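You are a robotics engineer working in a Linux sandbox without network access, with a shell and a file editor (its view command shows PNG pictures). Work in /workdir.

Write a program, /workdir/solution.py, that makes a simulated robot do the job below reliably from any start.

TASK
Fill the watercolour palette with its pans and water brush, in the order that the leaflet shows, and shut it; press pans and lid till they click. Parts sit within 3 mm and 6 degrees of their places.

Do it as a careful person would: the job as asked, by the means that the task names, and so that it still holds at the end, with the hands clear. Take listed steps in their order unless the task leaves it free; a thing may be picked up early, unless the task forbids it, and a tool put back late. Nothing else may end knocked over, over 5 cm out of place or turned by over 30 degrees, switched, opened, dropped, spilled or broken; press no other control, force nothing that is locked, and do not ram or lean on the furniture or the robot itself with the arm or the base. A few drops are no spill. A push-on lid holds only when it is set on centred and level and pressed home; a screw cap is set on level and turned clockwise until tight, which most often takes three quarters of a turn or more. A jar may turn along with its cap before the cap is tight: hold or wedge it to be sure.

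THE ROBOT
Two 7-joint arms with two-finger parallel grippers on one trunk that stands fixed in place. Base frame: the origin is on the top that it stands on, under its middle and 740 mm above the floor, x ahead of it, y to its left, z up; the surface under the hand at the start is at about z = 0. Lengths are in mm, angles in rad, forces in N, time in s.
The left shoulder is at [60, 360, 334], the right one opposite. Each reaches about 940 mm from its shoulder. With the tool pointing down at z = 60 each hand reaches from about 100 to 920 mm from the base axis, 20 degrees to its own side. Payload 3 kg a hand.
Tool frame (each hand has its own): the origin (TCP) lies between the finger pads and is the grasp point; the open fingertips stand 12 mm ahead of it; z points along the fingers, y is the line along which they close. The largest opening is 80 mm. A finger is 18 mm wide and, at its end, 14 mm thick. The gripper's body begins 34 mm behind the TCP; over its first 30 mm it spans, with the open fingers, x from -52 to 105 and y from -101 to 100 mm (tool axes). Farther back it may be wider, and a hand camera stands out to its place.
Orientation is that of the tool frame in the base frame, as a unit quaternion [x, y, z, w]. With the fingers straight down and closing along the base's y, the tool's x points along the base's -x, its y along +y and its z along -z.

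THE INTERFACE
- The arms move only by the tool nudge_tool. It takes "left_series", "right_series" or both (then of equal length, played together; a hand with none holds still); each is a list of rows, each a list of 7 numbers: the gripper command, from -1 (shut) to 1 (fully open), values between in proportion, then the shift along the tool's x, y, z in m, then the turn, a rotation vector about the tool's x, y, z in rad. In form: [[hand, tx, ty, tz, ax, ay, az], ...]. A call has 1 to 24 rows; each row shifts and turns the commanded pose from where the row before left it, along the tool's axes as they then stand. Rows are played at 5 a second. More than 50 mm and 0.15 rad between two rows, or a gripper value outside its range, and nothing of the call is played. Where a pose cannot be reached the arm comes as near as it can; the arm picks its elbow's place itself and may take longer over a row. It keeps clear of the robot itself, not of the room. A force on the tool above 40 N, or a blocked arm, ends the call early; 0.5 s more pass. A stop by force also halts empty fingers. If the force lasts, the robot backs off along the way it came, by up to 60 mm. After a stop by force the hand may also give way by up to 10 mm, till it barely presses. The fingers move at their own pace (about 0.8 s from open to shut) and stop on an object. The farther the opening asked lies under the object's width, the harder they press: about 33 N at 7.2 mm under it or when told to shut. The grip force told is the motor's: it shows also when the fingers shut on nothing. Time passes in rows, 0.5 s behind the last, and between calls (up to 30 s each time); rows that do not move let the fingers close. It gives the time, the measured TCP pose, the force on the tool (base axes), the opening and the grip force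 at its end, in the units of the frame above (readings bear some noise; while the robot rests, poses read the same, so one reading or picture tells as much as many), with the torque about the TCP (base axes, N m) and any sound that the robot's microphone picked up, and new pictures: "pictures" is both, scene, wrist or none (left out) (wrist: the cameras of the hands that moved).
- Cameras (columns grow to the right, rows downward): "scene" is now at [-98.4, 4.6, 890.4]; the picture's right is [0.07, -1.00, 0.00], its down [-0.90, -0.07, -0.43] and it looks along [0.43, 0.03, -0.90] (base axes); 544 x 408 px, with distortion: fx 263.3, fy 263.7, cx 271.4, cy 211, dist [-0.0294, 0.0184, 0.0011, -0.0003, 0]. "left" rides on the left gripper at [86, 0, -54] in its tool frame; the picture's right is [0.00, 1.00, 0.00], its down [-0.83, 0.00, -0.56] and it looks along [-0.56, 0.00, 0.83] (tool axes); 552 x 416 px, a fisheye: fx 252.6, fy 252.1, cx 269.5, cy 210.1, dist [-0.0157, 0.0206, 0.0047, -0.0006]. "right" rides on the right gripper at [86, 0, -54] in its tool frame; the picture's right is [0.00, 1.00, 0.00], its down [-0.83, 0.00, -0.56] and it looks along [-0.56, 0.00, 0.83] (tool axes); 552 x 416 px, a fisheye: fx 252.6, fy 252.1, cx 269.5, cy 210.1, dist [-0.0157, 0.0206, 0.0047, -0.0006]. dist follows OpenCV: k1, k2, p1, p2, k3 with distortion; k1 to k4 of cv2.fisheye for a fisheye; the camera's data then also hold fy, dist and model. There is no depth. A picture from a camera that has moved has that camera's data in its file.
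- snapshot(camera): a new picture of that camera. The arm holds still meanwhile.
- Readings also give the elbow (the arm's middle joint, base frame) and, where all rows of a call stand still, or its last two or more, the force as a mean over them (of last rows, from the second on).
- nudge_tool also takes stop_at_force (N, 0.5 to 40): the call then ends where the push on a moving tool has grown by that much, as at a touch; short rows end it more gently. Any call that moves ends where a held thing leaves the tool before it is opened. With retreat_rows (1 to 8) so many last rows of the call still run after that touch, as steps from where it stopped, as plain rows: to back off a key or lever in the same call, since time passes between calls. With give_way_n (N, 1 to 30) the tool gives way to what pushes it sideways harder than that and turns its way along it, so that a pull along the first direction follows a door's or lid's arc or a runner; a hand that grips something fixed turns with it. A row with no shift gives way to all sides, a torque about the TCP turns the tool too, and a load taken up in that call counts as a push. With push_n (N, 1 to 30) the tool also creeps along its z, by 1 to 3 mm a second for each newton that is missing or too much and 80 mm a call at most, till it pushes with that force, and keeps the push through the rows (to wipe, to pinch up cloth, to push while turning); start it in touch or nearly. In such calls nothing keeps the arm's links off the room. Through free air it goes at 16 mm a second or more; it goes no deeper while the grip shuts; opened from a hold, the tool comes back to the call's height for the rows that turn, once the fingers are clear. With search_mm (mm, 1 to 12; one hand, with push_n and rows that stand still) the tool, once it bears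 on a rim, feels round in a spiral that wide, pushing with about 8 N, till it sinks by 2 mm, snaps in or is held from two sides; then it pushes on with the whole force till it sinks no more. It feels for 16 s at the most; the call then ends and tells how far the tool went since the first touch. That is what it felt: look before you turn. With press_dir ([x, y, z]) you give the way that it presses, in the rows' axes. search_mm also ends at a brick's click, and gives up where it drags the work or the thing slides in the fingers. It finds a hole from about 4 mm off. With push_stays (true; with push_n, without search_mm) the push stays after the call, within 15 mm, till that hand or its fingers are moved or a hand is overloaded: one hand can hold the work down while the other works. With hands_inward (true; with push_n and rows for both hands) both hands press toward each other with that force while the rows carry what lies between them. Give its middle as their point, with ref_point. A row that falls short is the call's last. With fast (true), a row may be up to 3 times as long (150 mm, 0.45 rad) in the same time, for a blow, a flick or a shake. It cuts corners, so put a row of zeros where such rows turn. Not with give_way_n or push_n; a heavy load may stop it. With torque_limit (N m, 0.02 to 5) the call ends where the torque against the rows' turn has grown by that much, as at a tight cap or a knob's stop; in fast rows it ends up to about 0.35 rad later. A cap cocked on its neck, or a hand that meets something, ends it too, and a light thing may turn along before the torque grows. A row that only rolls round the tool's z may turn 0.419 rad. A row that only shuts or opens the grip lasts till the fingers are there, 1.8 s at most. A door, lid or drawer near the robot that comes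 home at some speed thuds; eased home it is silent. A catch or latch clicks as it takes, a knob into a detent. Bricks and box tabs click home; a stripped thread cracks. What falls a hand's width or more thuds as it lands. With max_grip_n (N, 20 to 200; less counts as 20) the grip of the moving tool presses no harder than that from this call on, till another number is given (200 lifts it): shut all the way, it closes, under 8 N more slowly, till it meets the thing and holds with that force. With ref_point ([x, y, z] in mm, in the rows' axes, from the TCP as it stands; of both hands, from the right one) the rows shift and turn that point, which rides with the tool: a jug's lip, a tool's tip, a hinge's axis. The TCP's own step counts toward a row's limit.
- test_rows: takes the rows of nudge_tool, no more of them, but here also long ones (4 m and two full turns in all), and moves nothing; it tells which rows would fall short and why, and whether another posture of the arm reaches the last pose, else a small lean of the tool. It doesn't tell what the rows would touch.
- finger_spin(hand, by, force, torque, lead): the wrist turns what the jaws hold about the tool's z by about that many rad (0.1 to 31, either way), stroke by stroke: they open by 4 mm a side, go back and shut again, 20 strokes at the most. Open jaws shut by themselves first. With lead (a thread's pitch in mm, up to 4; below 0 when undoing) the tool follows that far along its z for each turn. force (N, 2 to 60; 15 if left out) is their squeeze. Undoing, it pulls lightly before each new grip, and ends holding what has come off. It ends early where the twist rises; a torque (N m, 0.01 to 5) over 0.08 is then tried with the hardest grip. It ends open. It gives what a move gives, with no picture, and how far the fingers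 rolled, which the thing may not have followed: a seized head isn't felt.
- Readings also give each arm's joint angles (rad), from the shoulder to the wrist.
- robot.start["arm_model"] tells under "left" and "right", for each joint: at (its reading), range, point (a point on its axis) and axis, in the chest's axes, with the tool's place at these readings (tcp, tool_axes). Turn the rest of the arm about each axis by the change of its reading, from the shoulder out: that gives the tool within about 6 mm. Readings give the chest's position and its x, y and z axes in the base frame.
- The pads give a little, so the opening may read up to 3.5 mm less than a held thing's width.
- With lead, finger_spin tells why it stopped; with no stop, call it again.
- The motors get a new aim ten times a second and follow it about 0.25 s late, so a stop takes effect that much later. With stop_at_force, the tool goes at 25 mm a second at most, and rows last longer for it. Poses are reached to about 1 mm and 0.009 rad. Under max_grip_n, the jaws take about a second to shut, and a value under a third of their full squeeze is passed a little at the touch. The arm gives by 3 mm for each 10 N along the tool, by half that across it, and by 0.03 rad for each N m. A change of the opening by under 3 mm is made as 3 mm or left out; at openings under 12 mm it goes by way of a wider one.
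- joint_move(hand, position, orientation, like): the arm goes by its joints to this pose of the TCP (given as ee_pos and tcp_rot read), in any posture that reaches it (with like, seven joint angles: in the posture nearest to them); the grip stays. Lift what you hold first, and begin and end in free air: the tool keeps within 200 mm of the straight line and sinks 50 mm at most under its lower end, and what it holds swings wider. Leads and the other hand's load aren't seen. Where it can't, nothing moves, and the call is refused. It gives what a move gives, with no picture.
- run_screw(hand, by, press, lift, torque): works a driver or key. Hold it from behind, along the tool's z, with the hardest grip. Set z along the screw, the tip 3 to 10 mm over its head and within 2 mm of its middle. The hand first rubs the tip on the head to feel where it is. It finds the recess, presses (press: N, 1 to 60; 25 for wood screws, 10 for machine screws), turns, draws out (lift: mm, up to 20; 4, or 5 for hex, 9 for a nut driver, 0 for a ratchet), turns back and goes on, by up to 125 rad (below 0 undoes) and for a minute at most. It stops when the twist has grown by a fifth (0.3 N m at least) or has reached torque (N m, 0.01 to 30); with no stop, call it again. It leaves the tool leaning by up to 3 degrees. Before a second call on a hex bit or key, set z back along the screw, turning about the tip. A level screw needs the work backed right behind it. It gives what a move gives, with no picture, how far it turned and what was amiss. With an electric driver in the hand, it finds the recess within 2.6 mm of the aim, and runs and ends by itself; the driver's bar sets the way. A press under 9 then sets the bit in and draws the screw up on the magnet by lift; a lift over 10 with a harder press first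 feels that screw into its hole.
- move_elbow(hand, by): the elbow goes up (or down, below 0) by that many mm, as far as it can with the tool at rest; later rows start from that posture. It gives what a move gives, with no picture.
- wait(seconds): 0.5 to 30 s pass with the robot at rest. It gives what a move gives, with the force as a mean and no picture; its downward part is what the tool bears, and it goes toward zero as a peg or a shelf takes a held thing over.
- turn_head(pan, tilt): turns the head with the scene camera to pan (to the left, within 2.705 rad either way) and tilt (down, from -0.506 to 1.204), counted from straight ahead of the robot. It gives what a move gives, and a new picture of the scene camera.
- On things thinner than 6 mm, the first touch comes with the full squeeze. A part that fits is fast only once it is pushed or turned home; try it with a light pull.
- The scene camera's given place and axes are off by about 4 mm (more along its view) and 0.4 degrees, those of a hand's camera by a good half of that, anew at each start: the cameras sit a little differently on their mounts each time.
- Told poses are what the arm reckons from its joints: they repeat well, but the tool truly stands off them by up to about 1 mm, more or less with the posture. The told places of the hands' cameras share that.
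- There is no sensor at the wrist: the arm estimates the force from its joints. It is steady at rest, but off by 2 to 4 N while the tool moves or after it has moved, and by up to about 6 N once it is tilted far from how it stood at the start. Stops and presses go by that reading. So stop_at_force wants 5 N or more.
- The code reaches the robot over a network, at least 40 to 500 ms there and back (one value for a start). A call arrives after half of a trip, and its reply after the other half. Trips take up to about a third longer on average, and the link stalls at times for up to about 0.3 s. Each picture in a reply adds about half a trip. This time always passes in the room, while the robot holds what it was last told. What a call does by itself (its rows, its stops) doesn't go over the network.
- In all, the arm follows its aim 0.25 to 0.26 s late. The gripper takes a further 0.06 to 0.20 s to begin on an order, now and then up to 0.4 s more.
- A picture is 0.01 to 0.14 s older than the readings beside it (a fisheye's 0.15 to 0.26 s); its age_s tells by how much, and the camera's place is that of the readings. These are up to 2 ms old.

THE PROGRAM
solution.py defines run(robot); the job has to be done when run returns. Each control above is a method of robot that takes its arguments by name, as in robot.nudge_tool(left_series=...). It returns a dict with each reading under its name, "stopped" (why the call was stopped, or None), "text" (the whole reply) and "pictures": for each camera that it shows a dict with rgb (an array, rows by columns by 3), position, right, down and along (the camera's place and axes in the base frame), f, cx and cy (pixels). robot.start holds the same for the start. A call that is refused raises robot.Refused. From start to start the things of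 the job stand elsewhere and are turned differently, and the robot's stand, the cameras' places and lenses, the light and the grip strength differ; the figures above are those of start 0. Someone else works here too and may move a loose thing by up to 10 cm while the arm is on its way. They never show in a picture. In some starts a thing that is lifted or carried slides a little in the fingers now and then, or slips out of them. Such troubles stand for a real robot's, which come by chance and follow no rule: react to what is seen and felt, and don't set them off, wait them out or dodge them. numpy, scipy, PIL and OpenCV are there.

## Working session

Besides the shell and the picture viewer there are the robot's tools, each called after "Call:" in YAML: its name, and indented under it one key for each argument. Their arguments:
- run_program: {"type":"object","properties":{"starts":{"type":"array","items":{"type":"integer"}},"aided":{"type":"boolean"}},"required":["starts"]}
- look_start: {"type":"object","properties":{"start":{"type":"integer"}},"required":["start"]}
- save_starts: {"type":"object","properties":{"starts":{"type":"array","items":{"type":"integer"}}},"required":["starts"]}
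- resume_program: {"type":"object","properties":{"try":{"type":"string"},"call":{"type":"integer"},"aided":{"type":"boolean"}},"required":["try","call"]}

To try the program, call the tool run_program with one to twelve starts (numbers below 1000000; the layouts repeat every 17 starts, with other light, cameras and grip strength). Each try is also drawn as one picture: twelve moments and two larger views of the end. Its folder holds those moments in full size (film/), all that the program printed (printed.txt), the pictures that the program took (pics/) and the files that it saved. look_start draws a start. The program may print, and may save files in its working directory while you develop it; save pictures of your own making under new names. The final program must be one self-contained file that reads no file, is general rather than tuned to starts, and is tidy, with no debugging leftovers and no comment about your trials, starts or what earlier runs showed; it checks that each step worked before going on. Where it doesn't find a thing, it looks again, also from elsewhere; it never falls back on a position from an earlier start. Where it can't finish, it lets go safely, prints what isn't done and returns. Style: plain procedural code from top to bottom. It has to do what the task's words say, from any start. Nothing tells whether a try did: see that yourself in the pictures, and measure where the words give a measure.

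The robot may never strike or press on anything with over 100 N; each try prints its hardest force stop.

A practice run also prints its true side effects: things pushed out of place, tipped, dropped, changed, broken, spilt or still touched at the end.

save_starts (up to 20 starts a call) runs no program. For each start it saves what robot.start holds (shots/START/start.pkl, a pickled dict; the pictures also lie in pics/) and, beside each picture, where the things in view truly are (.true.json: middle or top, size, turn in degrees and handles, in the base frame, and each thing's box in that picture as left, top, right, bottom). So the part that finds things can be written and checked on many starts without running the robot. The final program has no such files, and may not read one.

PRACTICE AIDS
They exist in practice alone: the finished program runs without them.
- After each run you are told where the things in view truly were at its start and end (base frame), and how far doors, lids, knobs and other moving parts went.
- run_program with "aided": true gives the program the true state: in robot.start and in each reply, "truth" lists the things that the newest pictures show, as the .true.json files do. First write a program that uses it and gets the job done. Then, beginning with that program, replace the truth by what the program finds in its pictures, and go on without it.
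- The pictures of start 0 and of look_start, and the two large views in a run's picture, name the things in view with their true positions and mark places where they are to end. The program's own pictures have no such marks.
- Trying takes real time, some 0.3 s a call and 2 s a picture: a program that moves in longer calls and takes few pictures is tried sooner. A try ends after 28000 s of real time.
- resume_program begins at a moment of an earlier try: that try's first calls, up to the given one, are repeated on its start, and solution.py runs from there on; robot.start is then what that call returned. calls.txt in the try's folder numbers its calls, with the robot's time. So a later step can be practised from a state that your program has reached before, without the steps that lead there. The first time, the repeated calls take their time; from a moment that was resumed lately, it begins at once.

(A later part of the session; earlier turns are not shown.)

```bash
cd /workdir/dev; cat parts/50_move.py parts/60_plan.py
```

```text
# ---------------------------------------------------------------- moving the arms

def tool_frame(pose):
    return frame(pose[:3], turn([pose[3], pose[4], 0]) @ turn([0, 0, pose[5]]) @ DOWN)


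def middle_yaw(arm, place):
    return np.arctan2(place[1] - arm.side * SHOULDER[1], place[0] - SHOULDER[0]) + arm.yaw


def pose_for(arm, tool):
    tilt = tilt_to(-tool[:3, 2])
    yaw = heading(turn(-tilt) @ tool[:3, :3] @ DOWN)
    return np.r_[tool[:3, 3], tilt[:2], wrap(yaw, middle_yaw(arm, apply(tool, -HAND_LENGTH * UP)))]


def lifted(pose, height):
    return pose + [0, 0, height, 0, 0, 0]


def backed(pose, distance):
    return pose - np.r_[tool_frame(pose)[:3, 2] * distance, 0, 0, 0]


def strain(arm, tool):
    """0 where the arm reaches a tool frame with ease, 1 at the limits of its joints and infinite beyond them."""
    wrist = apply(tool, -HAND_LENGTH * UP)
    span = wrist - SHOULDER * [1, arm.side, 1]
    ahead = span @ tool[:3, 2]
    aside = np.sqrt(span @ span - ahead ** 2) - WRIST_OFFSET
    stretch = np.hypot(ahead, aside)
    margin = min(stretch - 230, 712 - stretch)
    if margin >= 0:
        bend = np.arctan2(aside, ahead) - np.arccos((FOREARM ** 2 + stretch ** 2 - UPPER_ARM ** 2) / (2 * FOREARM * stretch))
        margin = min(margin, 100 * (bend + 0.2), 60 * (2.75 - abs(pose_for(arm, tool)[5] - middle_yaw(arm, wrist))))
    return max(0.0, 1 - margin / 30) ** 2 if margin >= 0 else np.inf


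@lru_cache
def hand_points(opening):
    points = []
    for (low, high), step in zip(hand_boxes(opening), (7, 7, 9, 9, 12, 40, 12, 40, 12)):
        points += product(*[np.linspace(a, b, 2 + int((b - a) / step)) for a, b in zip(low[:2], high[:2])],
                          (low[2], high[2] - 10, high[2]))
    return np.array(points)


def loaded_points(job):
    """Points on the hand and on what it holds, in the tool's frame."""
    if not job.held:
        return hand_points(round(job.opening))
    return np.vstack([hand_points(round(width(job))), apply(job.grip, corners(SIZES[job.held]))])


def room(job, tool, points, boxes=()):
    """How far points of the tool stay from the table, the leaflet, the arms' feet and the boxes."""
    points = apply(tool, points)
    gaps = [points[:, 2].min() + 1.5,
            np.hypot(points[:, 0] - SHOULDER[0], np.abs(points[:, 1]) - SHOULDER[1]).min() - FOOT_RADIUS]
    if job.leaflet is not None:
        gaps.append(before_leaflet(job.leaflet, points).min() - 6)
    low = points[points[:, 2] < 60]
    return min(gaps + [box_distance(low, T, size).min() for T, size in boxes if len(low)])


def raised(pose, points, height=TRAVEL_HEIGHT):
    return lifted(pose, max(0, height - apply(tool_frame(pose), points)[:, 2].min()))


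def measured(job):
    """The tool's frame by the last reading, shifted to agree with the camera's place at the last picture."""
    hand = job.arm.hand
    return frame(job.reading[hand + '_ee_pos'] + job.drift, Rotation.from_quat(job.reading[hand + '_tcp_rot']).as_matrix())


def width(job):
    return job.reading[job.arm.hand + '_gripper_width']


def force(job):
    return np.array(job.reading[job.arm.hand + '_force'])


def poses_along(start, way, step, angle):
    poses = [start]
    for goal in way:
        change = goal - poses[-1]
        count = int(max(np.linalg.norm(change[:3]) / step, np.linalg.norm(change[3:]) / angle)) + 1
        poses += list(np.linspace(poses[-1], goal, count + 1)[1:])
    return poses


def rows_along(job, way, step, angle):
    frames = [tool_frame(pose) for pose in poses_along(job.pose, way, step, angle)]
    changes = [np.linalg.inv(a) @ b for a, b in zip(frames, frames[1:])]
    return np.array([[2 * job.opening / OPEN - 1, *T[:3, 3] / 1000, *Rotation.from_matrix(T[:3, :3]).as_rotvec()]
                     for T in changes]).tolist()


def move(job, way, **options):
    """Plays the way and notes a click. Raises if the arm was stopped, fell short or lost what it held."""
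    rows = rows_along(job, way, 30 if job.held else 45, 0.12)
    for first in range(0, len(rows), 24):
        job.reading = job.robot.nudge_tool(**{job.arm.hand + '_series': rows[first:first + 24]}, **options)
        job.clicked = 'snap' in job.reading['text'] or job.clicked and 'heard: pop' not in job.reading['text']
        stop = job.reading['stopped'] or 'the arm fell short' * ('out of reach' in job.reading['text'])
        if job.held and ('left the tool' in stop or width(job) < 0.7 * SIZES[job.held].min()):
            job.held, stop = None, 'it slipped out of the fingers'
        if stop:
            job.pose = pose_for(job.arm, measured(job))
            raise RuntimeError(stop)
    job.pose = way[-1]


def aim(job, pose, **options):
    """Moves to a pose nearby, making up for how far the hand stands off its last order."""
    move(job, [job.pose + pose - pose_for(job.arm, measured(job))], **options)


def set_fingers(job, opening):
    job.opening = opening
    move(job, [job.pose])


def reaches(job, way):
    with suppress(job.robot.Refused):
        rows = rows_along(job, way, 300, 0.8)
        return 'fall short' not in job.robot.test_rows(**{job.arm.hand + '_series': rows})['text']
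    return False


def route(job, goal, then=()):
    """A way to the goal that passes over all things, straight or by the arm's lane, along which the arm can
    go and then go on. None if there is none."""
    points, arm = loaded_points(job), job.arm
    ends = [raised(job.pose, points), raised(goal, points)]
    lane = []
    for pose in ends:
        place = (arm.lane[0], np.clip(pose[1], *arm.lane[1:]), pose[2])
        yaw = np.clip(pose[5], middle_yaw(arm, place) - 2.6, middle_yaw(arm, place) + 2.6)
        lane.append(raised(np.array([*place, 0, 0, yaw]), points))
    ways = [(way, [tool_frame(pose) for pose in poses_along(way[0], way[1:], 20, 0.15)])
            for way in (ends, [ends[0], *lane, ends[1]])]
    for way, tools in sorted(ways, key=lambda way: sum(strain(arm, T) == np.inf for T in way[1])):
        least = min(0, room(job, tools[0], points))
        if (all(room(job, T, points) >= least and apply(T, points)[:, 2].min() > TRAVEL_HEIGHT - 6 for T in tools)
                and reaches(job, [*way, goal, *then])):
            return [*way, goal]
    return None


def travel(job, goal):
    way = route(job, goal)
    if way is None:
        raise RuntimeError('there is no clear way for the arm')
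    move(job, way)


def take_over(job, arm):
    job.arm, job.views = arm, []
    job.pose = pose_for(arm, measured(job))


def photograph(job):
    """A picture from the working hand, taken once the arm has come to rest."""
    hand = job.arm.hand
    job.reading = job.robot.wait(seconds=0.6)
    view = develop(job.robot.snapshot(camera=hand)['pictures'][hand], width(job))
    job.drift = view['tool'][:3, 3] - job.reading[hand + '_ee_pos']
    return view


def look(job):
    """A picture from the working hand, with the camera where it truly sits."""
    view = photograph(job)
    job.view = moved_view(view, frame(view['tool'][:3, :3] @ job.mounts[job.arm.hand]))
    return job.view


def calibrate(job):
    """Measures how the camera sits on the hand, against one background after another till the fingers show well."""
    start = job.pose
    for tilt, yaw in product((0, -0.3, 0.3), (0, -0.4, 0.4)):
        move(job, [start + [0, 0, 0, 0, tilt, yaw]])
        error = mount_error(photograph(job))
        if error is not None:
            break
    job.mounts[job.arm.hand] = np.zeros(3) if error is None else error
    print('mount', job.arm.hand, error, tilt, yaw)  # dev


def park(job):
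    """Takes the empty hand up and aside, and straightens out the arm's posture there. The right hand stays
    near the board: drawn in towards its shoulder, it would swing its elbow out to the wall."""
    arm, job.opening = job.arm, OPEN
    place = [250, 720, 290] if arm is LEFT else [430, job.board[1, 3] - 320, 430]
    with suppress(RuntimeError):
        move(job, route(job, np.r_[place, 0, 0, 0]) or [lifted(job.pose, place[2] - job.pose[2])])
    with suppress(job.robot.Refused):
        if measured(job)[2, 3] > place[2] - 50:
            job.reading = job.robot.joint_move(hand=arm.hand, position=place, orientation=[0, 1, 0, 0], like=arm.posture)


def use_arm(job, arm, afresh=False):
    """Brings this arm in with its elbow well up, after parking the one that has worked so far."""
    if job.arm is not arm or afresh:
        park(job)
        take_over(job, arm)
    if job.reading[arm.hand + '_elbow'][2] < 420:
        job.reading = job.robot.move_elbow(hand=arm.hand, by=150)
    if arm.hand not in job.mounts:
        calibrate(job)


# ---------------------------------------------------------------- choosing grips and places

def obstacles(job, *but):
    """Frames and sizes of all that lies about, but for the named things."""
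    boxes = [(T, SIZES[name]) for name, T in job.places.items() if T is not None and name not in but]
    if 'palette' not in but and job.places['palette'] is not None:
        boxes += [(job.places['palette'] @ frame(HOMES[name]), SIZES[name]) for name in job.done]
    return boxes + job.rests + [(job.board, BOARD - 3 * UP)]


def grips(name, T):
    """Ways to take a thing, as (cost, tool frame, opening, grip). A lean above 0 lifts the camera."""
    R = T[:3, :3]
    upright = np.abs(R[2]).argmax() if name in PANS else 2
    up = R[:, upright] * np.sign(R[2, upright])
    if name in PANS:
        axes = [axis for axis in (0, 1) if axis != upright]
        options = product(axes, (0, 0.35, -0.35, 0.7, -0.7), (0,), (0,), (-0.8, -0.6, *LEANS, 1.1, 1.3),
                          ((1, 15), (4, 15), (1, 9), (4, 9), (-1.5, 9)))
    elif name == 'lid':
        options = product((0,), (0,), (0, 15, -15, 30, -30), (0,), LEANS[:7], ((1, 20), (1, 12)))
    else:
        options = product((0,), (0,), (0, 10, -10, 20, -20, 56, -56), (0, 0.17, -0.17, 0.3, -0.3), LEANS[:7],
                          ((3.5, 18), (3.5, 10)))
    for (axis, skew, shift, roll, lean, (depth, slack)), sign in product(options, (1, -1)):
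        rolled = turn(R[:, 1] * roll)
        closing, above = rolled @ turn(up * skew) @ R[:, axis] * sign, rolled @ up
        along = turn(closing * lean) @ -above
        place = (T[:3, 3] + R[:, 1] * shift + above * (12 * np.cos(lean) + 9 * abs(np.sin(lean)) - depth)
                 + 2 * np.sign(lean) * np.cross(closing, above))
        tool = frame(place, np.c_[np.cross(closing, along), closing, along])
        cost = (2 * abs(skew) + abs(shift) / 60 + abs(roll) + max(lean, -1.6 * lean) + angle_between(along, -UP)
                + 0.4 * (slack < 15) - 0.05 * depth)
        opening = min(OPEN, np.abs(closing @ rolled @ R) @ SIZES[name] + slack)
        yield cost, tool, round(opening), np.linalg.inv(tool) @ frame(T[:3, 3], rolled @ R)


def lies_square(job, name):
    """Whether a thing can go straight home: it lies level and, if it is the lid, lets the palette be seen."""
    T = job.places[name]
    ridge = apply(T, np.outer(np.linspace(-0.5, 0.5, 9), LID * [0, 1, 0]))
    hides = name == 'lid' and box_distance(ridge, job.places['palette'], PALETTE + 99 * UP).min() < LID[0] / 2 - 3
    return name == 'brush' or T[2, 2] > 0.997 and not hides


def fits_well(grip):
    """Whether a pan is held by its ends, near its middle, and so that the fingers stay off the palette."""
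    tool = np.linalg.inv(grip)
    tips = tool[2, 3] + 12 * tool[2, 2] - 9 * abs(tool[2, 0])
    return abs(tool[0, 1]) > 0.99 and tool[2, 0] > -0.08 and tool[2, 2] < -0.65 and -2.5 < tips < 3.5 and abs(tool[1, 3]) < 7


def seats(job, name):
    """The frames, in the palette's, in which a thing is at home, with their cost."""
    if name == 'brush':
        return [(2 * abs(roll), frame(HOMES[name], turn([0, 0, 0 if job.barrel_first else np.pi]) @ turn([0, roll, 0])))
                for roll in (0, 0.15, -0.15, 0.3, -0.3)]
    return [(0, frame(HOMES[name], turn([0, 0, yaw]))) for yaw in (0, np.pi)]


def home_pose(job, arm, name, grip, seat):
    """The pose that sets the held thing home; the brush is let go with the fingers just above the pans."""
    pose = pose_for(arm, job.places['palette'] @ seat @ np.linalg.inv(grip))
    return raised(pose, hand_points(18), job.places['palette'][2, 3] + 13.3) if name == 'brush' else pose


def ways_home(job, arm, name, grip):
    """(cost, pose, seat) for taking a thing home in this grip, best first. A pan is seen best with the hand
    leaning and the camera over the empty wells."""
    ways = []
    for cost, seat in seats(job, name) if name not in PANS or fits_well(grip) else ():
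        if strain(arm, job.places['palette'] @ seat @ np.linalg.inv(grip)) < 0.55:
            pose = home_pose(job, arm, name, grip, seat)
            tool = tool_frame(pose)
            gap = room(job, tool, hand_points(round(min(OPEN, SIZES[name][0] + 8))), obstacles(job, name, 'palette'))
            if name in PANS:
                cost += 4 * abs(tool[2, 0] - 0.5) + 2 * (tool[:3, 0] @ job.places['palette'][:3, 1] > 0)
            if gap > 1.5:
                ways.append((cost + 2 * strain(arm, tool) + 3 / gap, pose, seat))
    return sorted(ways, key=lambda way: way[0])


def best_ways_home(job, name):
    """(cost, arm, pose) for taking a thing home in the best grips that there are."""
    ways = [(cost + way[0] + 0.5 * (arm is LEFT), arm, way[1])
            for cost, _, _, grip in sorted(grips(name, np.eye(4)), key=lambda option: option[0])
            if grip[1, 0] > 0.9 or name == 'brush' for arm in (RIGHT, LEFT) for way in ways_home(job, arm, name, grip)]
    return sorted(ways, key=lambda way: way[0])[:12]


def rest_leans(grip):
    """(cost, lean) for setting a thing down so that it comes to lie upright or, failing that, on its side."""
    leans = []
    for lean in LEANS:
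        tip = angle_between(DOWN @ turn([0, lean, 0]) @ grip[:3, 2], UP)
        if tip < 0.72 or abs(tip - np.pi / 2) < 0.37:
            leans.append((2.3 + 0.5 * abs(lean) + (2 * tip if tip < 0.72 else 5 + 6 * abs(tip - np.pi / 2)), lean))
    return leans


def free_spots(job, name):
    """(cost, place) for spots on the board where a thing can lie in line with the palette, clear of the rest,
    and be taken home from."""
    outline = np.array(list(product((-0.5, 0, 0.5), np.linspace(-0.5, 0.5, 9), (0,)))) * SIZES[name]
    boxes, ways, home = obstacles(job, name), best_ways_home(job, name), apply(job.places['palette'], HOMES[name])
    for x, y in product(np.arange(-80, 70, 20), np.arange(-200, 201, 20)):
        spot = apply(job.board, (x, y, (BOARD[2] + SIZES[name][2]) / 2))
        points = apply(level(*spot, heading(job.places['palette'])), outline)
        gap = min(box_distance(points, T, size).min() for T, size in boxes[:-1])
        if gap > 15 and box_distance(points, job.board, [*BOARD[:2], 100]).max() < -8:
            tools = ((cost, arm, frame(spot - home + UP) @ tool_frame(pose)) for cost, arm, pose in ways)
            onward = next((cost + strain(arm, tool) for cost, arm, tool in tools if strain(arm, tool) < 0.7
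                           and room(job, tool, hand_points(round(SIZES[name][0] + 15)), boxes) > 3), 20)
            again = np.linalg.norm(spot - job.source[:3, 3]) < 30
            yield onward + again + max(0, 2 - gap / 25) + np.linalg.norm(spot - home) / 500, spot


def ways_down(job):
    """Poses for setting the held thing down where it can be taken afresh, best first; last, where it came from."""
    name, arm, points, palette, ways = job.held, job.arm, loaded_points(job), job.places['palette'], []
    spots = list(free_spots(job, name)) if name != 'brush' and palette is not None else []
    for (onward, spot), (cost, lean), quarter in product(spots, sorted(rest_leans(job.grip))[:4], range(4)):
        R = turn([0, 0, heading(palette) + quarter * np.pi / 2]) @ DOWN @ turn([0, lean, 0])
        tool = frame(np.r_[(spot - R @ job.grip[:3, 3])[:2], BOARD[2] + 1 - (points @ R[2]).min()], R)
        crosswise = abs((R @ job.grip[:3, 0]) @ palette[:3, 1])
        if (name in PANS or crosswise < 0.2) and strain(arm, tool) < np.inf:
            pose = pose_for(arm, tool)
            ways.append((cost + onward + strain(arm, tool) + 0.5 * crosswise + 0.03 * abs(pose[5] - job.pose[5]), pose))
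    boxes, opened = obstacles(job, name), hand_points(round(min(OPEN, width(job) + 9)))
    poses = (pose for _, pose in sorted(ways, key=lambda way: way[0]) if room(job, tool_frame(pose), opened, boxes) > 2)
    return [*islice(poses, 25), lifted(pose_for(arm, job.source @ np.linalg.inv(job.grip)), 0.5)]


def pick_plans(job, name):
    """(cost, arm, pose, opening, grip, home pose or None) for the best ways to take a thing."""
    options, afresh = [], min((way[0] for way in best_ways_home(job, name)), default=0) + job.regrips
    for cost, tool, opening, grip in grips(name, job.places[name]):
        down = afresh + min(rest_leans(grip), default=(np.inf,))[0] if name != 'brush' else np.inf
        for arm in (RIGHT, LEFT):
            total = cost + strain(arm, tool) + 0.5 * (arm is LEFT)
            if total < np.inf and strain(arm, tool @ frame((0, 0, -65))) < np.inf:
                ways = ways_home(job, arm, name, grip) if lies_square(job, name) else []
                onward, home = min([(down, None)] + [way[:2] for way in ways], key=lambda way: way[0])
                total += onward + 0.5 * sum(angle_between(tool[:3, 1], other) < 0.2 for other in job.tried)
                options += [(total, arm, tool, opening, grip, home)] * bool(total < np.inf)
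    boxes, plans = obstacles(job, name), []
    for cost, arm, tool, opening, grip, home in sorted(options, key=lambda option: option[0]):
        if sum(plan[1] is arm for plan in plans) < 50 and room(job, tool, hand_points(opening), boxes) > 2:
            gap = min(room(job, tool @ frame((0, 0, -back)), hand_points(opening), boxes) for back in (10, 25, 65))
            plans += [(cost, arm, pose_for(arm, tool), opening, grip, home)] * bool(gap > 2)
    return plans


def hindrance(job, name):
    """The lid or a pan that leaves the fingers no room at this thing or at its home. None if there is none."""
    for other in [None] + [other for other in ('lid', *PANS) if other != name and job.places.get(other) is not None]:
        without = SimpleNamespace(**dict(vars(job), places={**job.places, other: None}))
        if best_ways_home(without, name) and pick_plans(without, name):
            return other
    return None
```

```bash
cd /workdir/dev; cat parts/70_steps.py
```

```text
# ---------------------------------------------------------------- looking round

def missing(job):
    return [name for name, T in job.places.items() if T is None]


def survey(job):
    """Looks over the table and at the leaflet from above the near edge, and finds what shows from there."""
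    use_arm(job, RIGHT, afresh=True)
    views = []
    for y in (0, 170, 340):
        if job.board is None or y > job.board[1, 3] - 300:
            travel(job, np.array([300.0, y, 220, 0, 0, 0]))
            views.append(look(job))
    if job.board is None:
        job.board = find_board(job, views)
    if job.hues is None:
        job.leaflet, job.hues, job.barrel_first = study_leaflet(job, views)
    for name, before in list(job.places.items()):
        if refit(job, views, name) and name == 'palette':
            job.places[name] = before
    return views


def study_leaflet(job, views):
    """Faces the leaflet from one place after another till two pictures agree on what it asks for."""
    views = list(views)
    for (x, tilt), y in product(((350, -0.5), (380, -0.35)), (-120, -180, -70, -150, -10, -240)):
        way = route(job, np.array([x, job.board[1, 3] + y, 180, 0, tilt, 0]))
        if way is None:
            continue
        move(job, way)
        views.append(look(job))
        leaflet = find_leaflet(views[:3] + views[3:][-1:])
        readings = [read_leaflet(view, leaflet) for view in views] if leaflet is not None else []
        readings = [reading for reading in readings if reading is not None]
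        for (hues, barrel), (other_hues, other_barrel) in zip(readings, readings[1:]):
            if barrel == other_barrel and np.abs(wrap(hues - other_hues)).max() < 0.12:
                print('leaflet', len(views), brief(leaflet), np.degrees(hues).round(), barrel)  # dev
                return find_leaflet(views), dict(zip(PANS, hues + wrap(other_hues - hues) / 2)), barrel
    raise RuntimeError('the leaflet could not be read')


def search(job, wanted, near=None):
    """Surveys the table, then goes to where the camera sees most of the places and sides not seen yet, first of
    all near the given spot, till the wanted things show."""
    views, frames, weights = job.views + survey(job), [], []
    for x, y in product(np.arange(-180, 181, 40), np.arange(-280, 281, 40)):
        outside = np.array([abs(x), abs(y)]) - BOARD[:2] / 2
        frames.append(job.board @ frame((x, y, 9)))
        weights.append(1 if outside.max() < 30 else 0.2)
        for yaw in np.arange(4) * np.pi / 2:
            frames.append(job.board @ frame((x, y, 9), turn([0, 0, yaw]) @ turn([0, np.pi / 2, 0])))
            fell_off = 0 < outside.max() < 30 and (outside > 0) * np.sign([x, y]) @ [np.cos(yaw), np.sin(yaw)] > 0.5
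            weights.append(2 if fell_off else 0.1 * (outside.max() < 30))
    frames, weights = np.array(frames), np.array(weights)
    if near is not None:
        weights *= 1 + 30 * np.exp(-((frames[:, :2, 3] - near) ** 2).sum(axis=1) / 70 ** 2)
    for view in views:
        weights[paint_area(view, frames) > 150] *= 0.05
    lookouts = []
    for x, y, yaw in product(np.arange(-200, 161, 60), np.arange(-300, 301, 75), np.arange(8) * np.pi / 4):
        tool = frame(apply(job.board, (x, y, 125)), turn([0, 0, yaw]) @ DOWN)
        if room(job, tool, hand_points(OPEN)) > 15:
            view = dict(moved_view(job.view, tool @ np.linalg.inv(job.view['tool'])), tool=tool, opening=OPEN)
            lookouts += [(arm, tool, paint_area(view, frames) > 150) for arm in (RIGHT, LEFT) if strain(arm, tool) < 0.3]
    for _ in range(30):
        if not set(wanted) & set(missing(job)):
            return
        gains = [weights[seen].sum() * (1 if arm is job.arm else 0.6) for arm, _, seen in lookouts]
        arm, tool, seen = lookouts.pop(int(np.argmax(gains)))
        use_arm(job, arm)
        job.opening = OPEN
        way = route(job, pose_for(arm, tool))
        print('lookout', arm.hand, np.round(pose_for(arm, tool), 1), round(max(gains), 1), way is not None)  # dev
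        if way is not None:
            move(job, way)
            weights[seen] *= 0.15
            views.append(look(job))
            for name in missing(job):
                refit(job, views[-1 if name in PANS else -3:], name)
            for name in [name for name in missing(job) if name in PANS and name in wanted][:1]:
                job.places[name] = find_bare_pan(job, views, name)


# ---------------------------------------------------------------- handling things

def approach(job, name):
    """Chooses arm and grip, and brings the open hand over the thing. Returns the grip."""
    def alike(a, b):
        return b is not None and np.abs((a - b) / [3, 3, 9, 0.05, 0.05, 0.05]).max() < 1

    plans = pick_plans(job, name)
    while plans:
        cost, arm, pose, opening, grip, home = min(plans, key=lambda plan: plan[0] + 0.5 * (plan[1] is not job.arm))
        use_arm(job, arm)
        job.opening = opening
        if not route(job, backed(pose, 65), [pose]):
            plans = [plan for plan in plans if plan[1] is not arm or not alike(pose, plan[2])]
        elif home is not None and not can_reach_home(job, home):
            plans = [plan for plan in plans if plan[1] is not arm or not alike(home, plan[5])]
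        else:
            print('plan', name, arm.hand, round(cost, 2), np.round(pose, 2), opening, None if home is None else np.round(home, 2))  # dev
            if name == 'lid' and home is not None:
                travel(job, lifted(home, 30))
                if not refit(job, [look(job)], 'palette'):
                    raise RuntimeError('the palette has been moved')
            job.tried.append(tool_frame(pose)[:3, 1])
            travel(job, backed(pose, 65))
            return grip
    raise RuntimeError(f'there is no way to take {name}')


def can_reach_home(job, pose):
    """Whether the arm reaches a pose at the palette, with some room to spare towards its feet."""
    return route(job, lifted(pose, 30), [pose, pose - [2.5, 0, 0, 0, 0, 0]]) is not None


def pick_up(job, name):
    """Takes a thing and lifts it. False if it no longer lay as it had been seen, and nothing was touched.
    A pan that turns its paint away may not show on the white table: once found a second time, it is felt for."""
    grip, views = approach(job, name), []
    roll = np.linalg.inv(job.places[name]) @ tool_frame(job.pose) @ frame((0, 0, 65)) @ grip
    for back in (25, 0):
        before = job.places[name]
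        views.append(look(job))
        unmoved = refit(job, views, name)
        job.views = (job.views[-3:] if unmoved else []) + views[-1:]
        if unmoved and len(job.views) > len(views):
            unmoved = refit(job, job.views, name)
        averted = name in PANS and paint_area(views[-1], before[None])[0] < 60
        if averted and job.places[name] is None and len(job.tried) > 1:
            job.places[name] = before
        elif not unmoved:
            return False
        tool = job.places[name] @ roll @ np.linalg.inv(grip)
        pose = pose_for(job.arm, tool)
        if (np.abs(pose[3:] - job.pose[3:]).max() > 0.3 or strain(job.arm, tool) == np.inf
                or room(job, tool, hand_points(job.opening), obstacles(job, name)) < 0.5):
            return False
        aim(job, backed(pose, back), **({} if back else {'stop_at_force': 12}))
    job.views = []
    set_fingers(job, 0)
    if width(job) < 0.7 * SIZES[name].min():
        raise RuntimeError(f'the fingers missed {name}')
    job.held, job.source, job.clicked = name, job.places[name] @ roll, False
    job.grip = np.linalg.inv(measured(job)) @ job.source
    job.grip[1, 3] = 0
    squared = abs(grip[1, 0]) > 0.99 and abs(width(job) + 1 - SIZES[name][0]) < 1.5
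    if squared:
        job.grip[:3, :3] = turn(np.cross(job.grip[:3, 0] * np.sign(job.grip[1, 0]), [0, 1, 0])) @ job.grip[:3, :3]
    job.sure = name == 'brush' or squared and lies_square(job, name)
    print('   held', name, width(job), job.sure, brief(np.linalg.inv(job.grip)))  # dev
    job.places[name] = None
    lift_hand(job)
    return True


def lift_hand(job, height=TRAVEL_HEIGHT):
    move(job, [lifted(job.pose, 8), raised(lifted(job.pose, 8), loaded_points(job), height)])


def let_go(job, slack=9):
    """Opens the fingers a little where they are, and lifts the hand clear."""
    job.held = None
    set_fingers(job, min(OPEN, width(job) + slack))
    lift_hand(job, TRAVEL_HEIGHT + 15)


def put_down(job):
    """Sets the held thing down where it can be taken afresh."""
    name = job.held
    for pose in ways_down(job):
        way = route(job, raised(pose, loaded_points(job)), [pose])
        if way is not None:
            print('down', name, np.round(pose, 2))  # dev
            move(job, way)
            move(job, [lifted(pose, 9)], stop_at_force=15)
            with suppress(RuntimeError):
                aim(job, pose, stop_at_force=8)
            T = measured(job) @ job.grip
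            let_go(job)
            axis = 2 if T[2, 2] > 0.7 else np.abs(T[2, :3]).argmax()
            job.places[name] = frame(T[:3, 3], turn(-tilt_to(T[:3, axis] * np.sign(T[2, axis]))) @ T[:3, :3])
            refit(job, [look(job)], name)
            return
    raise RuntimeError(f'there is no place to set {name} down')


def watch(job, height=None):
    """Measures the palette and the held thing in one picture. Like the thing, its home is taken to lie on its
    line of sight at the height that is known, so that the camera's errors cancel."""
    view, home = look(job), frame(HOMES[job.held])
    fit_grip(job, view, height)
    if job.held != 'lid':
        if not refit(job, [view], 'palette'):
            raise RuntimeError('the palette has been moved')
        seen = job.places['palette'] @ home
        job.places['palette'] = along_sight(seen, view['eye'], PALETTE_Z + home[2, 3] - seen[2, 3]) @ np.linalg.inv(home)


def press(job):
    """Pushes down, a third harder each time, till something clicks or the force is firm; then eases off.
    The hand gives way to the side meanwhile, so as not to drag the palette."""
    start, first = job.pose, force(job)
    with suppress(RuntimeError):
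        for _ in range(16):
            if job.clicked or force(job)[2] > 28:
                break
            depth = max(1.2, (measured(job)[2, 3] - job.pose[2]) / 3)
            move(job, [job.pose + np.r_[0.12 * (force(job) - first)[:2], -depth, 0, 0, 0]])
            print('   press', job.reading[job.arm.hand + '_ee_pos'], force(job), job.clicked)  # dev
        move(job, [0.3 * job.pose + 0.7 * np.r_[start[:2], measured(job)[2, 3], start[3:]]])


def sink_in(job, seat):
    """Lowers the pan, and feels about till it sinks past the rim of its well."""
    name = job.held
    offsets = [(0, 0, 0), (0, 0, 0), (0, 1, 0), (0, -1, 0), (0.8, 0, 0), (-0.8, 0, 0), (0, 0, 0.012), (0, 0, -0.012),
               (0, 2, 0), (0, -2, 0), *product((1.1, -1.1), (1.1, -1.1), (0,))]
    for x, y, yaw in offsets:
        pose = home_pose(job, job.arm, name, job.grip, seat @ level(x, y, 0, yaw))
        for gap in (RIM + 3.5, RIM + 1.8, RIM - 3.3):
            aim(job, lifted(pose, gap))
        gap = measured(job)[2, 3] - pose[2]
        print('   sink', (x, y, yaw), np.round(pose_for(job.arm, measured(job)) - pose, 3), job.reading[job.arm.hand + '_force'])  # dev
        if job.clicked or gap < RIM - 1.1:
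            return
        watch(job, PALETTE_Z + HOMES[name][2] + RIM)
        move(job, [lifted(job.pose, gap - RIM + 9)])
        if not fits_well(job.grip):
            break
    raise RuntimeError(f'{name} did not sink into its well')


def hook_on(job, seat):
    """Lowers the lid aslant, with one corner beyond the palette's. Its end wall, and then its side wall, each
    nudge the palette into line before the opposite wall comes down."""
    ways = []
    for x, y in product((1, -1), repeat=2):
        corner = LID / 2 * [x, y, -1]
        steps = (((2, 2.8, 11), 1, 1), ((2, 2.8, 3.5), 1, 1), ((2, -1.8, 3.5), 1, 1), ((2, -2.3, 3.5), 0, 1),
                 ((-1, -2, 3.5), 0, 1), ((-1.4, -2, 2), 0, 0))
        slants = [frame(corner + np.multiply(shift, (x, y, 1)), turn([-0.03 * y * pitch, 0.08 * x * roll, 0]))
                  for shift, pitch, roll in steps]
        ways.append([home_pose(job, job.arm, 'lid', job.grip, seat @ T @ frame(-corner)) for T in slants])
    for way in sorted(ways, key=lambda way: max(strain(job.arm, tool_frame(pose)) for pose in way)):
        if reaches(job, way):
            for pose in way[:1] + way:
                aim(job, pose)
                print('   hook', np.round(pose - way[-1], 2), np.round(pose_for(job.arm, measured(job)) - pose, 3), force(job))  # dev
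            job.places['palette'][:2, 3] = (measured(job) @ job.grip)[:2, 3]
            return
    raise RuntimeError('the arm cannot set the lid on')


def take_home(job):
    """Carries the held thing to the palette and leaves it there. False if this grip or arm won't do."""
    name = job.held
    if not (job.sure and ways_home(job, job.arm, name, job.grip)):
        return False
    fit_grip(job, look(job))
    for _, pose, seat in ways_home(job, job.arm, name, job.grip):
        way = route(job, raised(pose, loaded_points(job)), [pose])
        if way is not None:
            break
    else:
        return False
    move(job, way)
    for gap in {'brush': (12, 2, 0), 'lid': (21, 15)}.get(name, (10, 7)):
        watch(job)
        if name in PANS and not fits_well(job.grip):
            return False
        aim(job, lifted(home_pose(job, job.arm, name, job.grip, seat), gap), stop_at_force=15)
    if name != 'brush':
        (hook_on if name == 'lid' else sink_in)(job, seat)
        press(job)
    let_go(job, 7 if name == 'brush' else 9)
    job.places[name] = job.places['palette'] @ level(*HOMES[name], heading(seat))
    return True


def lies_home(job, name):
    T = np.linalg.inv(job.places['palette'] @ frame(HOMES[name])) @ job.places[name]
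    along = T[0, 0] * (1 if job.barrel_first else -1) if name == 'brush' else abs(T[0, 0])
    return np.abs(T[:2, 3]).max() < 3 and abs(T[2, 3]) < 5.5 and along > 0.997 and T[2, 2] > 0.97


def settle(job, name):
    """Looks whether a thing lies in its place and, unless it has clicked there, presses on it with the fingertips.
    True if it clicks or already lies as deep as it goes."""
    for _, arm, pose in sorted(best_ways_home(job, name), key=lambda way: way[1] is not job.arm):
        use_arm(job, arm)
        job.opening = OPEN
        way = route(job, lifted(pose, 35), [] if job.clicked else [pose])
        if way is not None:
            break
    else:
        raise RuntimeError(f'the hand cannot reach the place of {name}')
    move(job, way)
    views = [look(job)]
    if not ((name == 'lid' or refit(job, views, 'palette')) and refit(job, views, name) and lies_home(job, name)):
        return False
    print('   sits', name, brief(np.linalg.inv(job.places['palette'] @ frame(HOMES[name])) @ job.places[name]))  # dev
    if job.clicked or name == 'brush':
        return True
    fingers = hand_points(0) @ tool_frame(pose)[:3, :3].T
    tips = fingers[fingers[:, 2] < fingers[:, 2].min() + 0.5].mean(axis=0)
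    pose[:3] = apply(job.places['palette'], HOMES[name] + SIZES[name] * UP / 2) - tips
    set_fingers(job, 0)
    for gap in (9, -1.5):
        aim(job, lifted(pose, gap))
    gap = measured(job)[2, 3] - pose[2]
    print('   fingertips', gap)  # dev
    if gap < 2.8:
        press(job)
    lift_hand(job)
    return job.clicked or abs(gap) < 1


def lower(job):
    """Lowers the held thing where it is, till it touches."""
    move(job, [lifted(job.pose, -apply(measured(job), loaded_points(job))[:, 2].min())], stop_at_force=8)


def recover(job):
    """After a mishap: sets down what the hand still holds, unless that has clicked home, and lifts the hand."""
    for step in (lift_hand, put_down, put_down, lower):
        with suppress(RuntimeError):
            if job.held and not job.clicked:
                step(job)
    with suppress(RuntimeError):
        let_go(job)


def bring_home(job, name):
    """Takes one thing to its place, by way of the board where it needs another grip or arm."""
    job.tried, job.regrips, job.clicked, unsettled = [], 0, False, False
    for _ in range(24):
        thing = name
        try:
            if {name, 'palette'} & set(missing(job)):
                search(job, [name, 'palette'], job.pose[:2])
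            if {name, 'palette'} & set(missing(job)):
                break
            if lies_home(job, name) and not unsettled:
                unsettled = not settle(job, name)
                if unsettled:
                    continue
                del job.places[name]
                job.done.append(name)
                print('DONE', name, job.reading['t'])  # dev
                return
            thing, unsettled = hindrance(job, name) or name, False
            if pick_up(job, thing) and (thing != name or not take_home(job)):
                put_down(job)
                job.tried, job.regrips = [], job.regrips + 1
        except (RuntimeError, job.robot.Refused) as trouble:
            print(f'{thing}: {trouble}; looking again')
            recover(job)
            job.places[thing] = job.places[name] = None
    raise RuntimeError(f'{name} could not be brought home')


# ---------------------------------------------------------------- the job

def run(robot):
    job = SimpleNamespace(robot=robot, reading=robot.start, arm=RIGHT, opening=OPEN, mounts={}, drift=np.zeros(3),
                          clicked=False, leaflet=None, board=None, hues=None, rests=[], held=None, done=[],
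                          places=dict.fromkeys(['palette', 'lid', 'brush', *PANS]))
    try:
        take_over(job, RIGHT)
        move(job, [np.r_[350, job.pose[1:]]])
        take_over(job, LEFT)
        search(job, list(job.places))
        if job.places['brush'] is not None:
            job.rests = [(job.places['brush'] @ frame((0, y, -9.5)), REST) for y in (REST_Y, -REST_Y)]
        for name in ORDER:
            bring_home(job, name)
    except (RuntimeError, robot.Refused) as trouble:
        print(f'Stopped: {trouble}')
    with suppress(RuntimeError, robot.Refused):
        if job.held:
            recover(job)
        lift_hand(job, 2 * TRAVEL_HEIGHT)
    left = [name for name in ORDER if name not in job.done]
    print('Not done: ' + ', '.join(left) if left else 'The palette is filled and shut.')
```

```bash
cd /workdir/dev; cat t34.py lib.py ed.py sm.py exp_lid.py; cat rec.py brief.py; ls /workdir /workdir/runs 2>/dev/null | head -30
```

```text
import lib
from lib import *
import glob,os,sys,re,builtins
from multiprocessing import Pool
def one(run):
    t=open(f'/workdir/runs/{run}/trace.txt').read()
    m=re.search(r'held brush [\d.]+ True \(([^|]*)\| (\S+) (\S+) yaw (\S+)\)(.*?)(?:sits|plan|down|DONE|looking)',t,re.S)
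    if not m: return run
    p=np.array(m.group(1).split(),float); a,b,c=np.radians([float(m.group(k)) for k in (2,3,4)])
    G=frame(p,turn([a,b,0])@turn([0,0,c]))
    ids=[int(i) for i in re.findall(r'\[pic (\d+) call \d+\]\s+grip brush',m.group(5))]
    vs=cviews(run); out='%-13s sh %5.1f '%(run,p[1])
    lib.print=lambda *a:None
    for bz in ((0.1,0.25),(0.1,1),(0.3,0.25)):
        lib.BZ=bz
        job=newjob(held='brush',grip=np.linalg.inv(G)); e=[]
        for i in ids:
            v=vs[i]; tr=[t for t in v['truth'] if 'brush' in t['name']][0]
            if not e: e0=(v['tool']@job.grip)[:3,3]-tr['centre']
            try: fit_grip(job,v)
            except RuntimeError: pass
            T=v['tool']@job.grip; e.append(T[:3,3]-tr['centre'])
        out+=(' first y %4.1f z %4.1f |'%(e0[1],e0[2]) if bz==(0.1,0.25) else '')+' y %4.1f z %4.1f p %4.1f|'%(e[-1][1],e[-1][2],np.degrees(T[2,1]))
    return out+' tilt %s'%tr['tilt']
if __name__=='__main__':
    runs=[os.path.basename(d) for d in sorted(glob.glob('/workdir/runs/02[167]_*'))]
    with Pool(2) as p:
        for o in p.imap(one,runs): print(o)
import glob
_src=''.join(open(f).read() for f in sorted(glob.glob('/workdir/dev/parts/*.py'))+['/workdir/dev/brief.py'])
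exec(compile(_src,'/tmp/all.py','exec')); open('/tmp/all.py','w').write(_src)
from rl import *
from PIL import Image
def dev(c):
    r=c['reading']; h=c['hand']
    return develop(c,r[h+'_gripper_width'])
def views(run): return [dev(c) for c in shots(run) if c['hand']!='scene']
def truths(vs):
    T={}
    for v in vs:
        for t in v['truth'] or []: T[(t['name'],tuple(t['centre']))]=t
    return list(T.values())
def ruled(im,xs,ys,g=10):
    im=np.ascontiguousarray(bright(im))
    for i in range(1,len(xs)):
        if xs[i]//g!=xs[i-1]//g: cv2.line(im,(0,i),(8,i),(0,255,0)); cv2.putText(im,str(int(round(xs[i]))),(10,i+4),0,0.35,(0,255,0))
    for i in range(1,len(ys)):
        if ys[i]//g!=ys[i-1]//g: cv2.line(im,(i,0),(i,8),(0,255,0)); cv2.putText(im,str(int(round(ys[i]))),(i-8,18),0,0.35,(0,255,0))
    return im
def old(f):
    import view as V
    c,s,r=V.load(f); c=dict(c); c.update(hand='right',reading=s,truth=r.get('truth')); return dev(c)
def overlay(v,T,model,reach=1,margin=2.0,blockers=(),zoom=4,pad=25,box=None):
    sm=model(apply(np.linalg.inv(T),v['eye'])); e=find_edges(v,T,sm,reach,blockers,margin)
    im=(255*np.clip(v['rgb']/np.percentile(v['rgb'],98),0,1)**0.75).astype(np.uint8)
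    im=cv2.resize(im,None,fx=zoom,fy=zoom,interpolation=cv2.INTER_CUBIC)
    px=project(v,apply(T,sm[:,:3]))
    if e is not None:
        for p,c in zip(e[1],e[4]): cv2.circle(im,tuple(((p+0.5)*zoom-0.5).round().astype(int)),2 if zoom>2 else 1,(255,0,0) if c>0.06 else (0,0,255),-1)
        for p in project(v,apply(T,e[0])): cv2.circle(im,tuple(((p+0.5)*zoom-0.5).round().astype(int)),1,(0,255,0),-1)
    lo=np.maximum((px.min(0)-pad)*zoom,0).astype(int); hi=((px.max(0)+pad)*zoom).astype(int)
    if box: c=(px.mean(0)*zoom).astype(int); lo=np.maximum(c-np.array(box)//2,0); hi=lo+box
    return im[lo[1]:hi[1],lo[0]:hi[0]][::-1,::-1]
def corrected(v,m): return moved_view(v,frame(v['tool'][:3,:3]@m))
def cviews(run):
    vs=views(run); out={}
    for h in ('left','right'):
        ms=[m for m in (mount_error(v) for v in [v for v in vs if v['hand']==h and v['opening']>79][:4]) if m is not None]
        out[h]=np.median(ms,0) if ms else np.zeros(3)
    return [corrected(v,out[v['hand']]) for v in vs]
HUES=dict(zip(PANS,np.radians([50,24,1,-27,-93,-145,121])))
def newjob(**k):
    return SimpleNamespace(**dict(dict(arm=RIGHT,opening=OPEN,leaflet=None,board=None,hues=HUES,barrel_first=True,rests=[],held=None,done=[],tried=[],regrips=0,drift=np.zeros(3),places=dict.fromkeys(['palette','lid','brush',*PANS])),**k))
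def sub(f,a,b):
    f='/workdir/dev/parts/'+f if '/' not in f else f
    s=open(f).read(); assert s.count(a)==1,(f,s.count(a),a); open(f,'w').write(s.replace(a,b))
def redef(f,name,new):
    import re
    f='/workdir/dev/parts/'+f; s=open(f).read()
    m=re.search(r'^def %s\(.*?(?=^\n\n\S|\Z)'%name,s,re.S|re.M); assert m,name
    open(f,'w').write(s[:m.start()]+new.lstrip('\n')+s[m.end():])
import sys,re,glob,os
for d in sorted(sum([glob.glob('/workdir/runs/'+a) for a in sys.argv[1:]],[])):
    if not os.path.exists(d+'/trace.txt'): continue
    t=open(d+'/trace.txt').read()
    out=[]
    for seg in re.split(r'DONE .*\n',t):
        ev=''
        for m in re.finditer(r'plan \w+ ?\d? (l|r)|held |down |sink \([^)]*\) \[([^\]]*)\]|lookout|looking again|fingertips|press \[[^\]]*\] \[([^\]]*)\] True|sits',seg):
            s=m.group(0)
            ev+= m.group(1) if s.startswith('plan') else '' if s=='held ' else 'v' if s=='down ' else ' s%.1f'%float(m.group(2).split()[2]) if s.startswith('sink') else 'o' if s=='lookout' else '!' if s=='looking again' else 'F' if s=='fingertips' else '' if s=='sits' else ' c%.0f'%float(m.group(3).replace(',',' ').split()[2])
        out.append(ev)
    print(os.path.basename(d),'|'.join(out))


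def run(robot):
    job = SimpleNamespace(robot=robot, reading=robot.start, arm=RIGHT, opening=OPEN, mounts={}, drift=np.zeros(3),
                          clicked=False, leaflet=None, board=None, hues=None, rests=[], held=None, done=PANS + ['brush'],
                          places=dict.fromkeys(['palette', 'lid']), tried=[], regrips=0)
    job.hues = dict(zip(PANS, np.radians([50, 24, 1, -27, -93, -145, 121]))); job.barrel_first = True
    job.board = level(340, BOARD_Y, 3, 0); job.leaflet = leaflet_frame(525, 0, 0.4)
    take_over(job, RIGHT)
    lift_hand(job, 100)
    search(job, ['palette', 'lid'])
    while True:
        if pick_up(job, 'lid'):
            fit_grip(job, look(job))
            if ways_home(job, job.arm, 'lid', job.grip): break
            put_down(job)
    _, pose, seat = ways_home(job, job.arm, 'lid', job.grip)[0]
    travel(job, raised(pose, loaded_points(job)))
    def tru():
        r = robot.snapshot(camera='right')['truth']
        return {t['name']: t for t in r}
    def show():
        t = tru(); print('      ', [(t[n]['centre'], t[n]['yaw'], t[n]['tilt']) for n in ('palette lid', 'watercolour palette')], np.round((measured(job) @ job.grip)[:3, 3], 1), force(job))
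    off = job.places['palette'][:2, 3] - tru()['watercolour palette']['centre'][:2]
    import random
    for e in ((0,0,0),(0,0,0),(1.2,1.8,0),(-1.2,-1.8,0),(1.2,-1.8,0.008),(-1.2,1.8,-0.008),(0,2.2,0),(0,0,0.015),(0,0,-0.015),(0,0,0)):
        t = tru()['watercolour palette']
        job.places['palette'] = level(*(np.array(t['centre'][:2]) + off + e[:2]), 11, np.radians(t['yaw'] + 90) + e[2])
        aim(job, lifted(home_pose(job, job.arm, 'lid', job.grip, seat), 14))
        watch(job)
        print('ERR', e)
        hook_on(job, seat); show()
        move(job, [lifted(job.pose, -2)]); show()
        move(job, [lifted(job.pose, 19)])


# ---- development wrapper: records every call
import pickle as _pickle, builtins as _b
_trace = []
def print(*a):
    _trace.append(' '.join(str(x) for x in a))
class _Rec:
    def __init__(self, robot):
        self._r = robot; self.start = robot.start; self.Refused = robot.Refused; self.log = [('start', {}, dict(robot.start))]
    def __getattr__(self, name):
        f = getattr(self._r, name)
        def call(**kw):
            try: r = f(**kw)
            except self._r.Refused as e:
                self.log.append((name, kw, str(e))); raise
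            self.log.append((name, kw, dict(r)))
            if name == 'snapshot': _trace.append('      [pic %d call %d]' % (sum(l[0] == name for l in self.log) - 1, len(self.log) - 1))
            return r
        return call
_run = run
def run(robot):
    rec = _Rec(robot)
    try: _run(rec)
    finally:
        _pickle.dump(rec.log, open('rec.pkl', 'wb'))
        open('trace.txt', 'w').write('\n'.join(_trace).replace(']\n   ', '] ') + '\n')
        _b.print('\n'.join([l for l in _trace if 'looking again' in l or l.startswith('Stopped')][-4:] + _trace[-1:]))


def brief(T):
    if T is None: return None
    tilt = tilt_to(T[:3, 2])
    return '(%.1f %.1f %.1f | %.1f %.1f yaw %.1f)' % (*T[:3, 3], *np.degrees(tilt[:2]), np.degrees(heading(turn(-tilt) @ T[:3, :3])))
np.set_printoptions(suppress=True, linewidth=200)
/workdir:
__pycache__
dev
dump.py
pics
runs
shots
solution.py
start0

/workdir/runs:
002_start0
003_start0
004_start0
004_start5
005_start5
006_start0
006_start5
007_start0
008_start5
009_start10
009_start13
009_start16
009_start2
009_start3
009_start6
010_start5
011_start0
012_start0
012_start3
```

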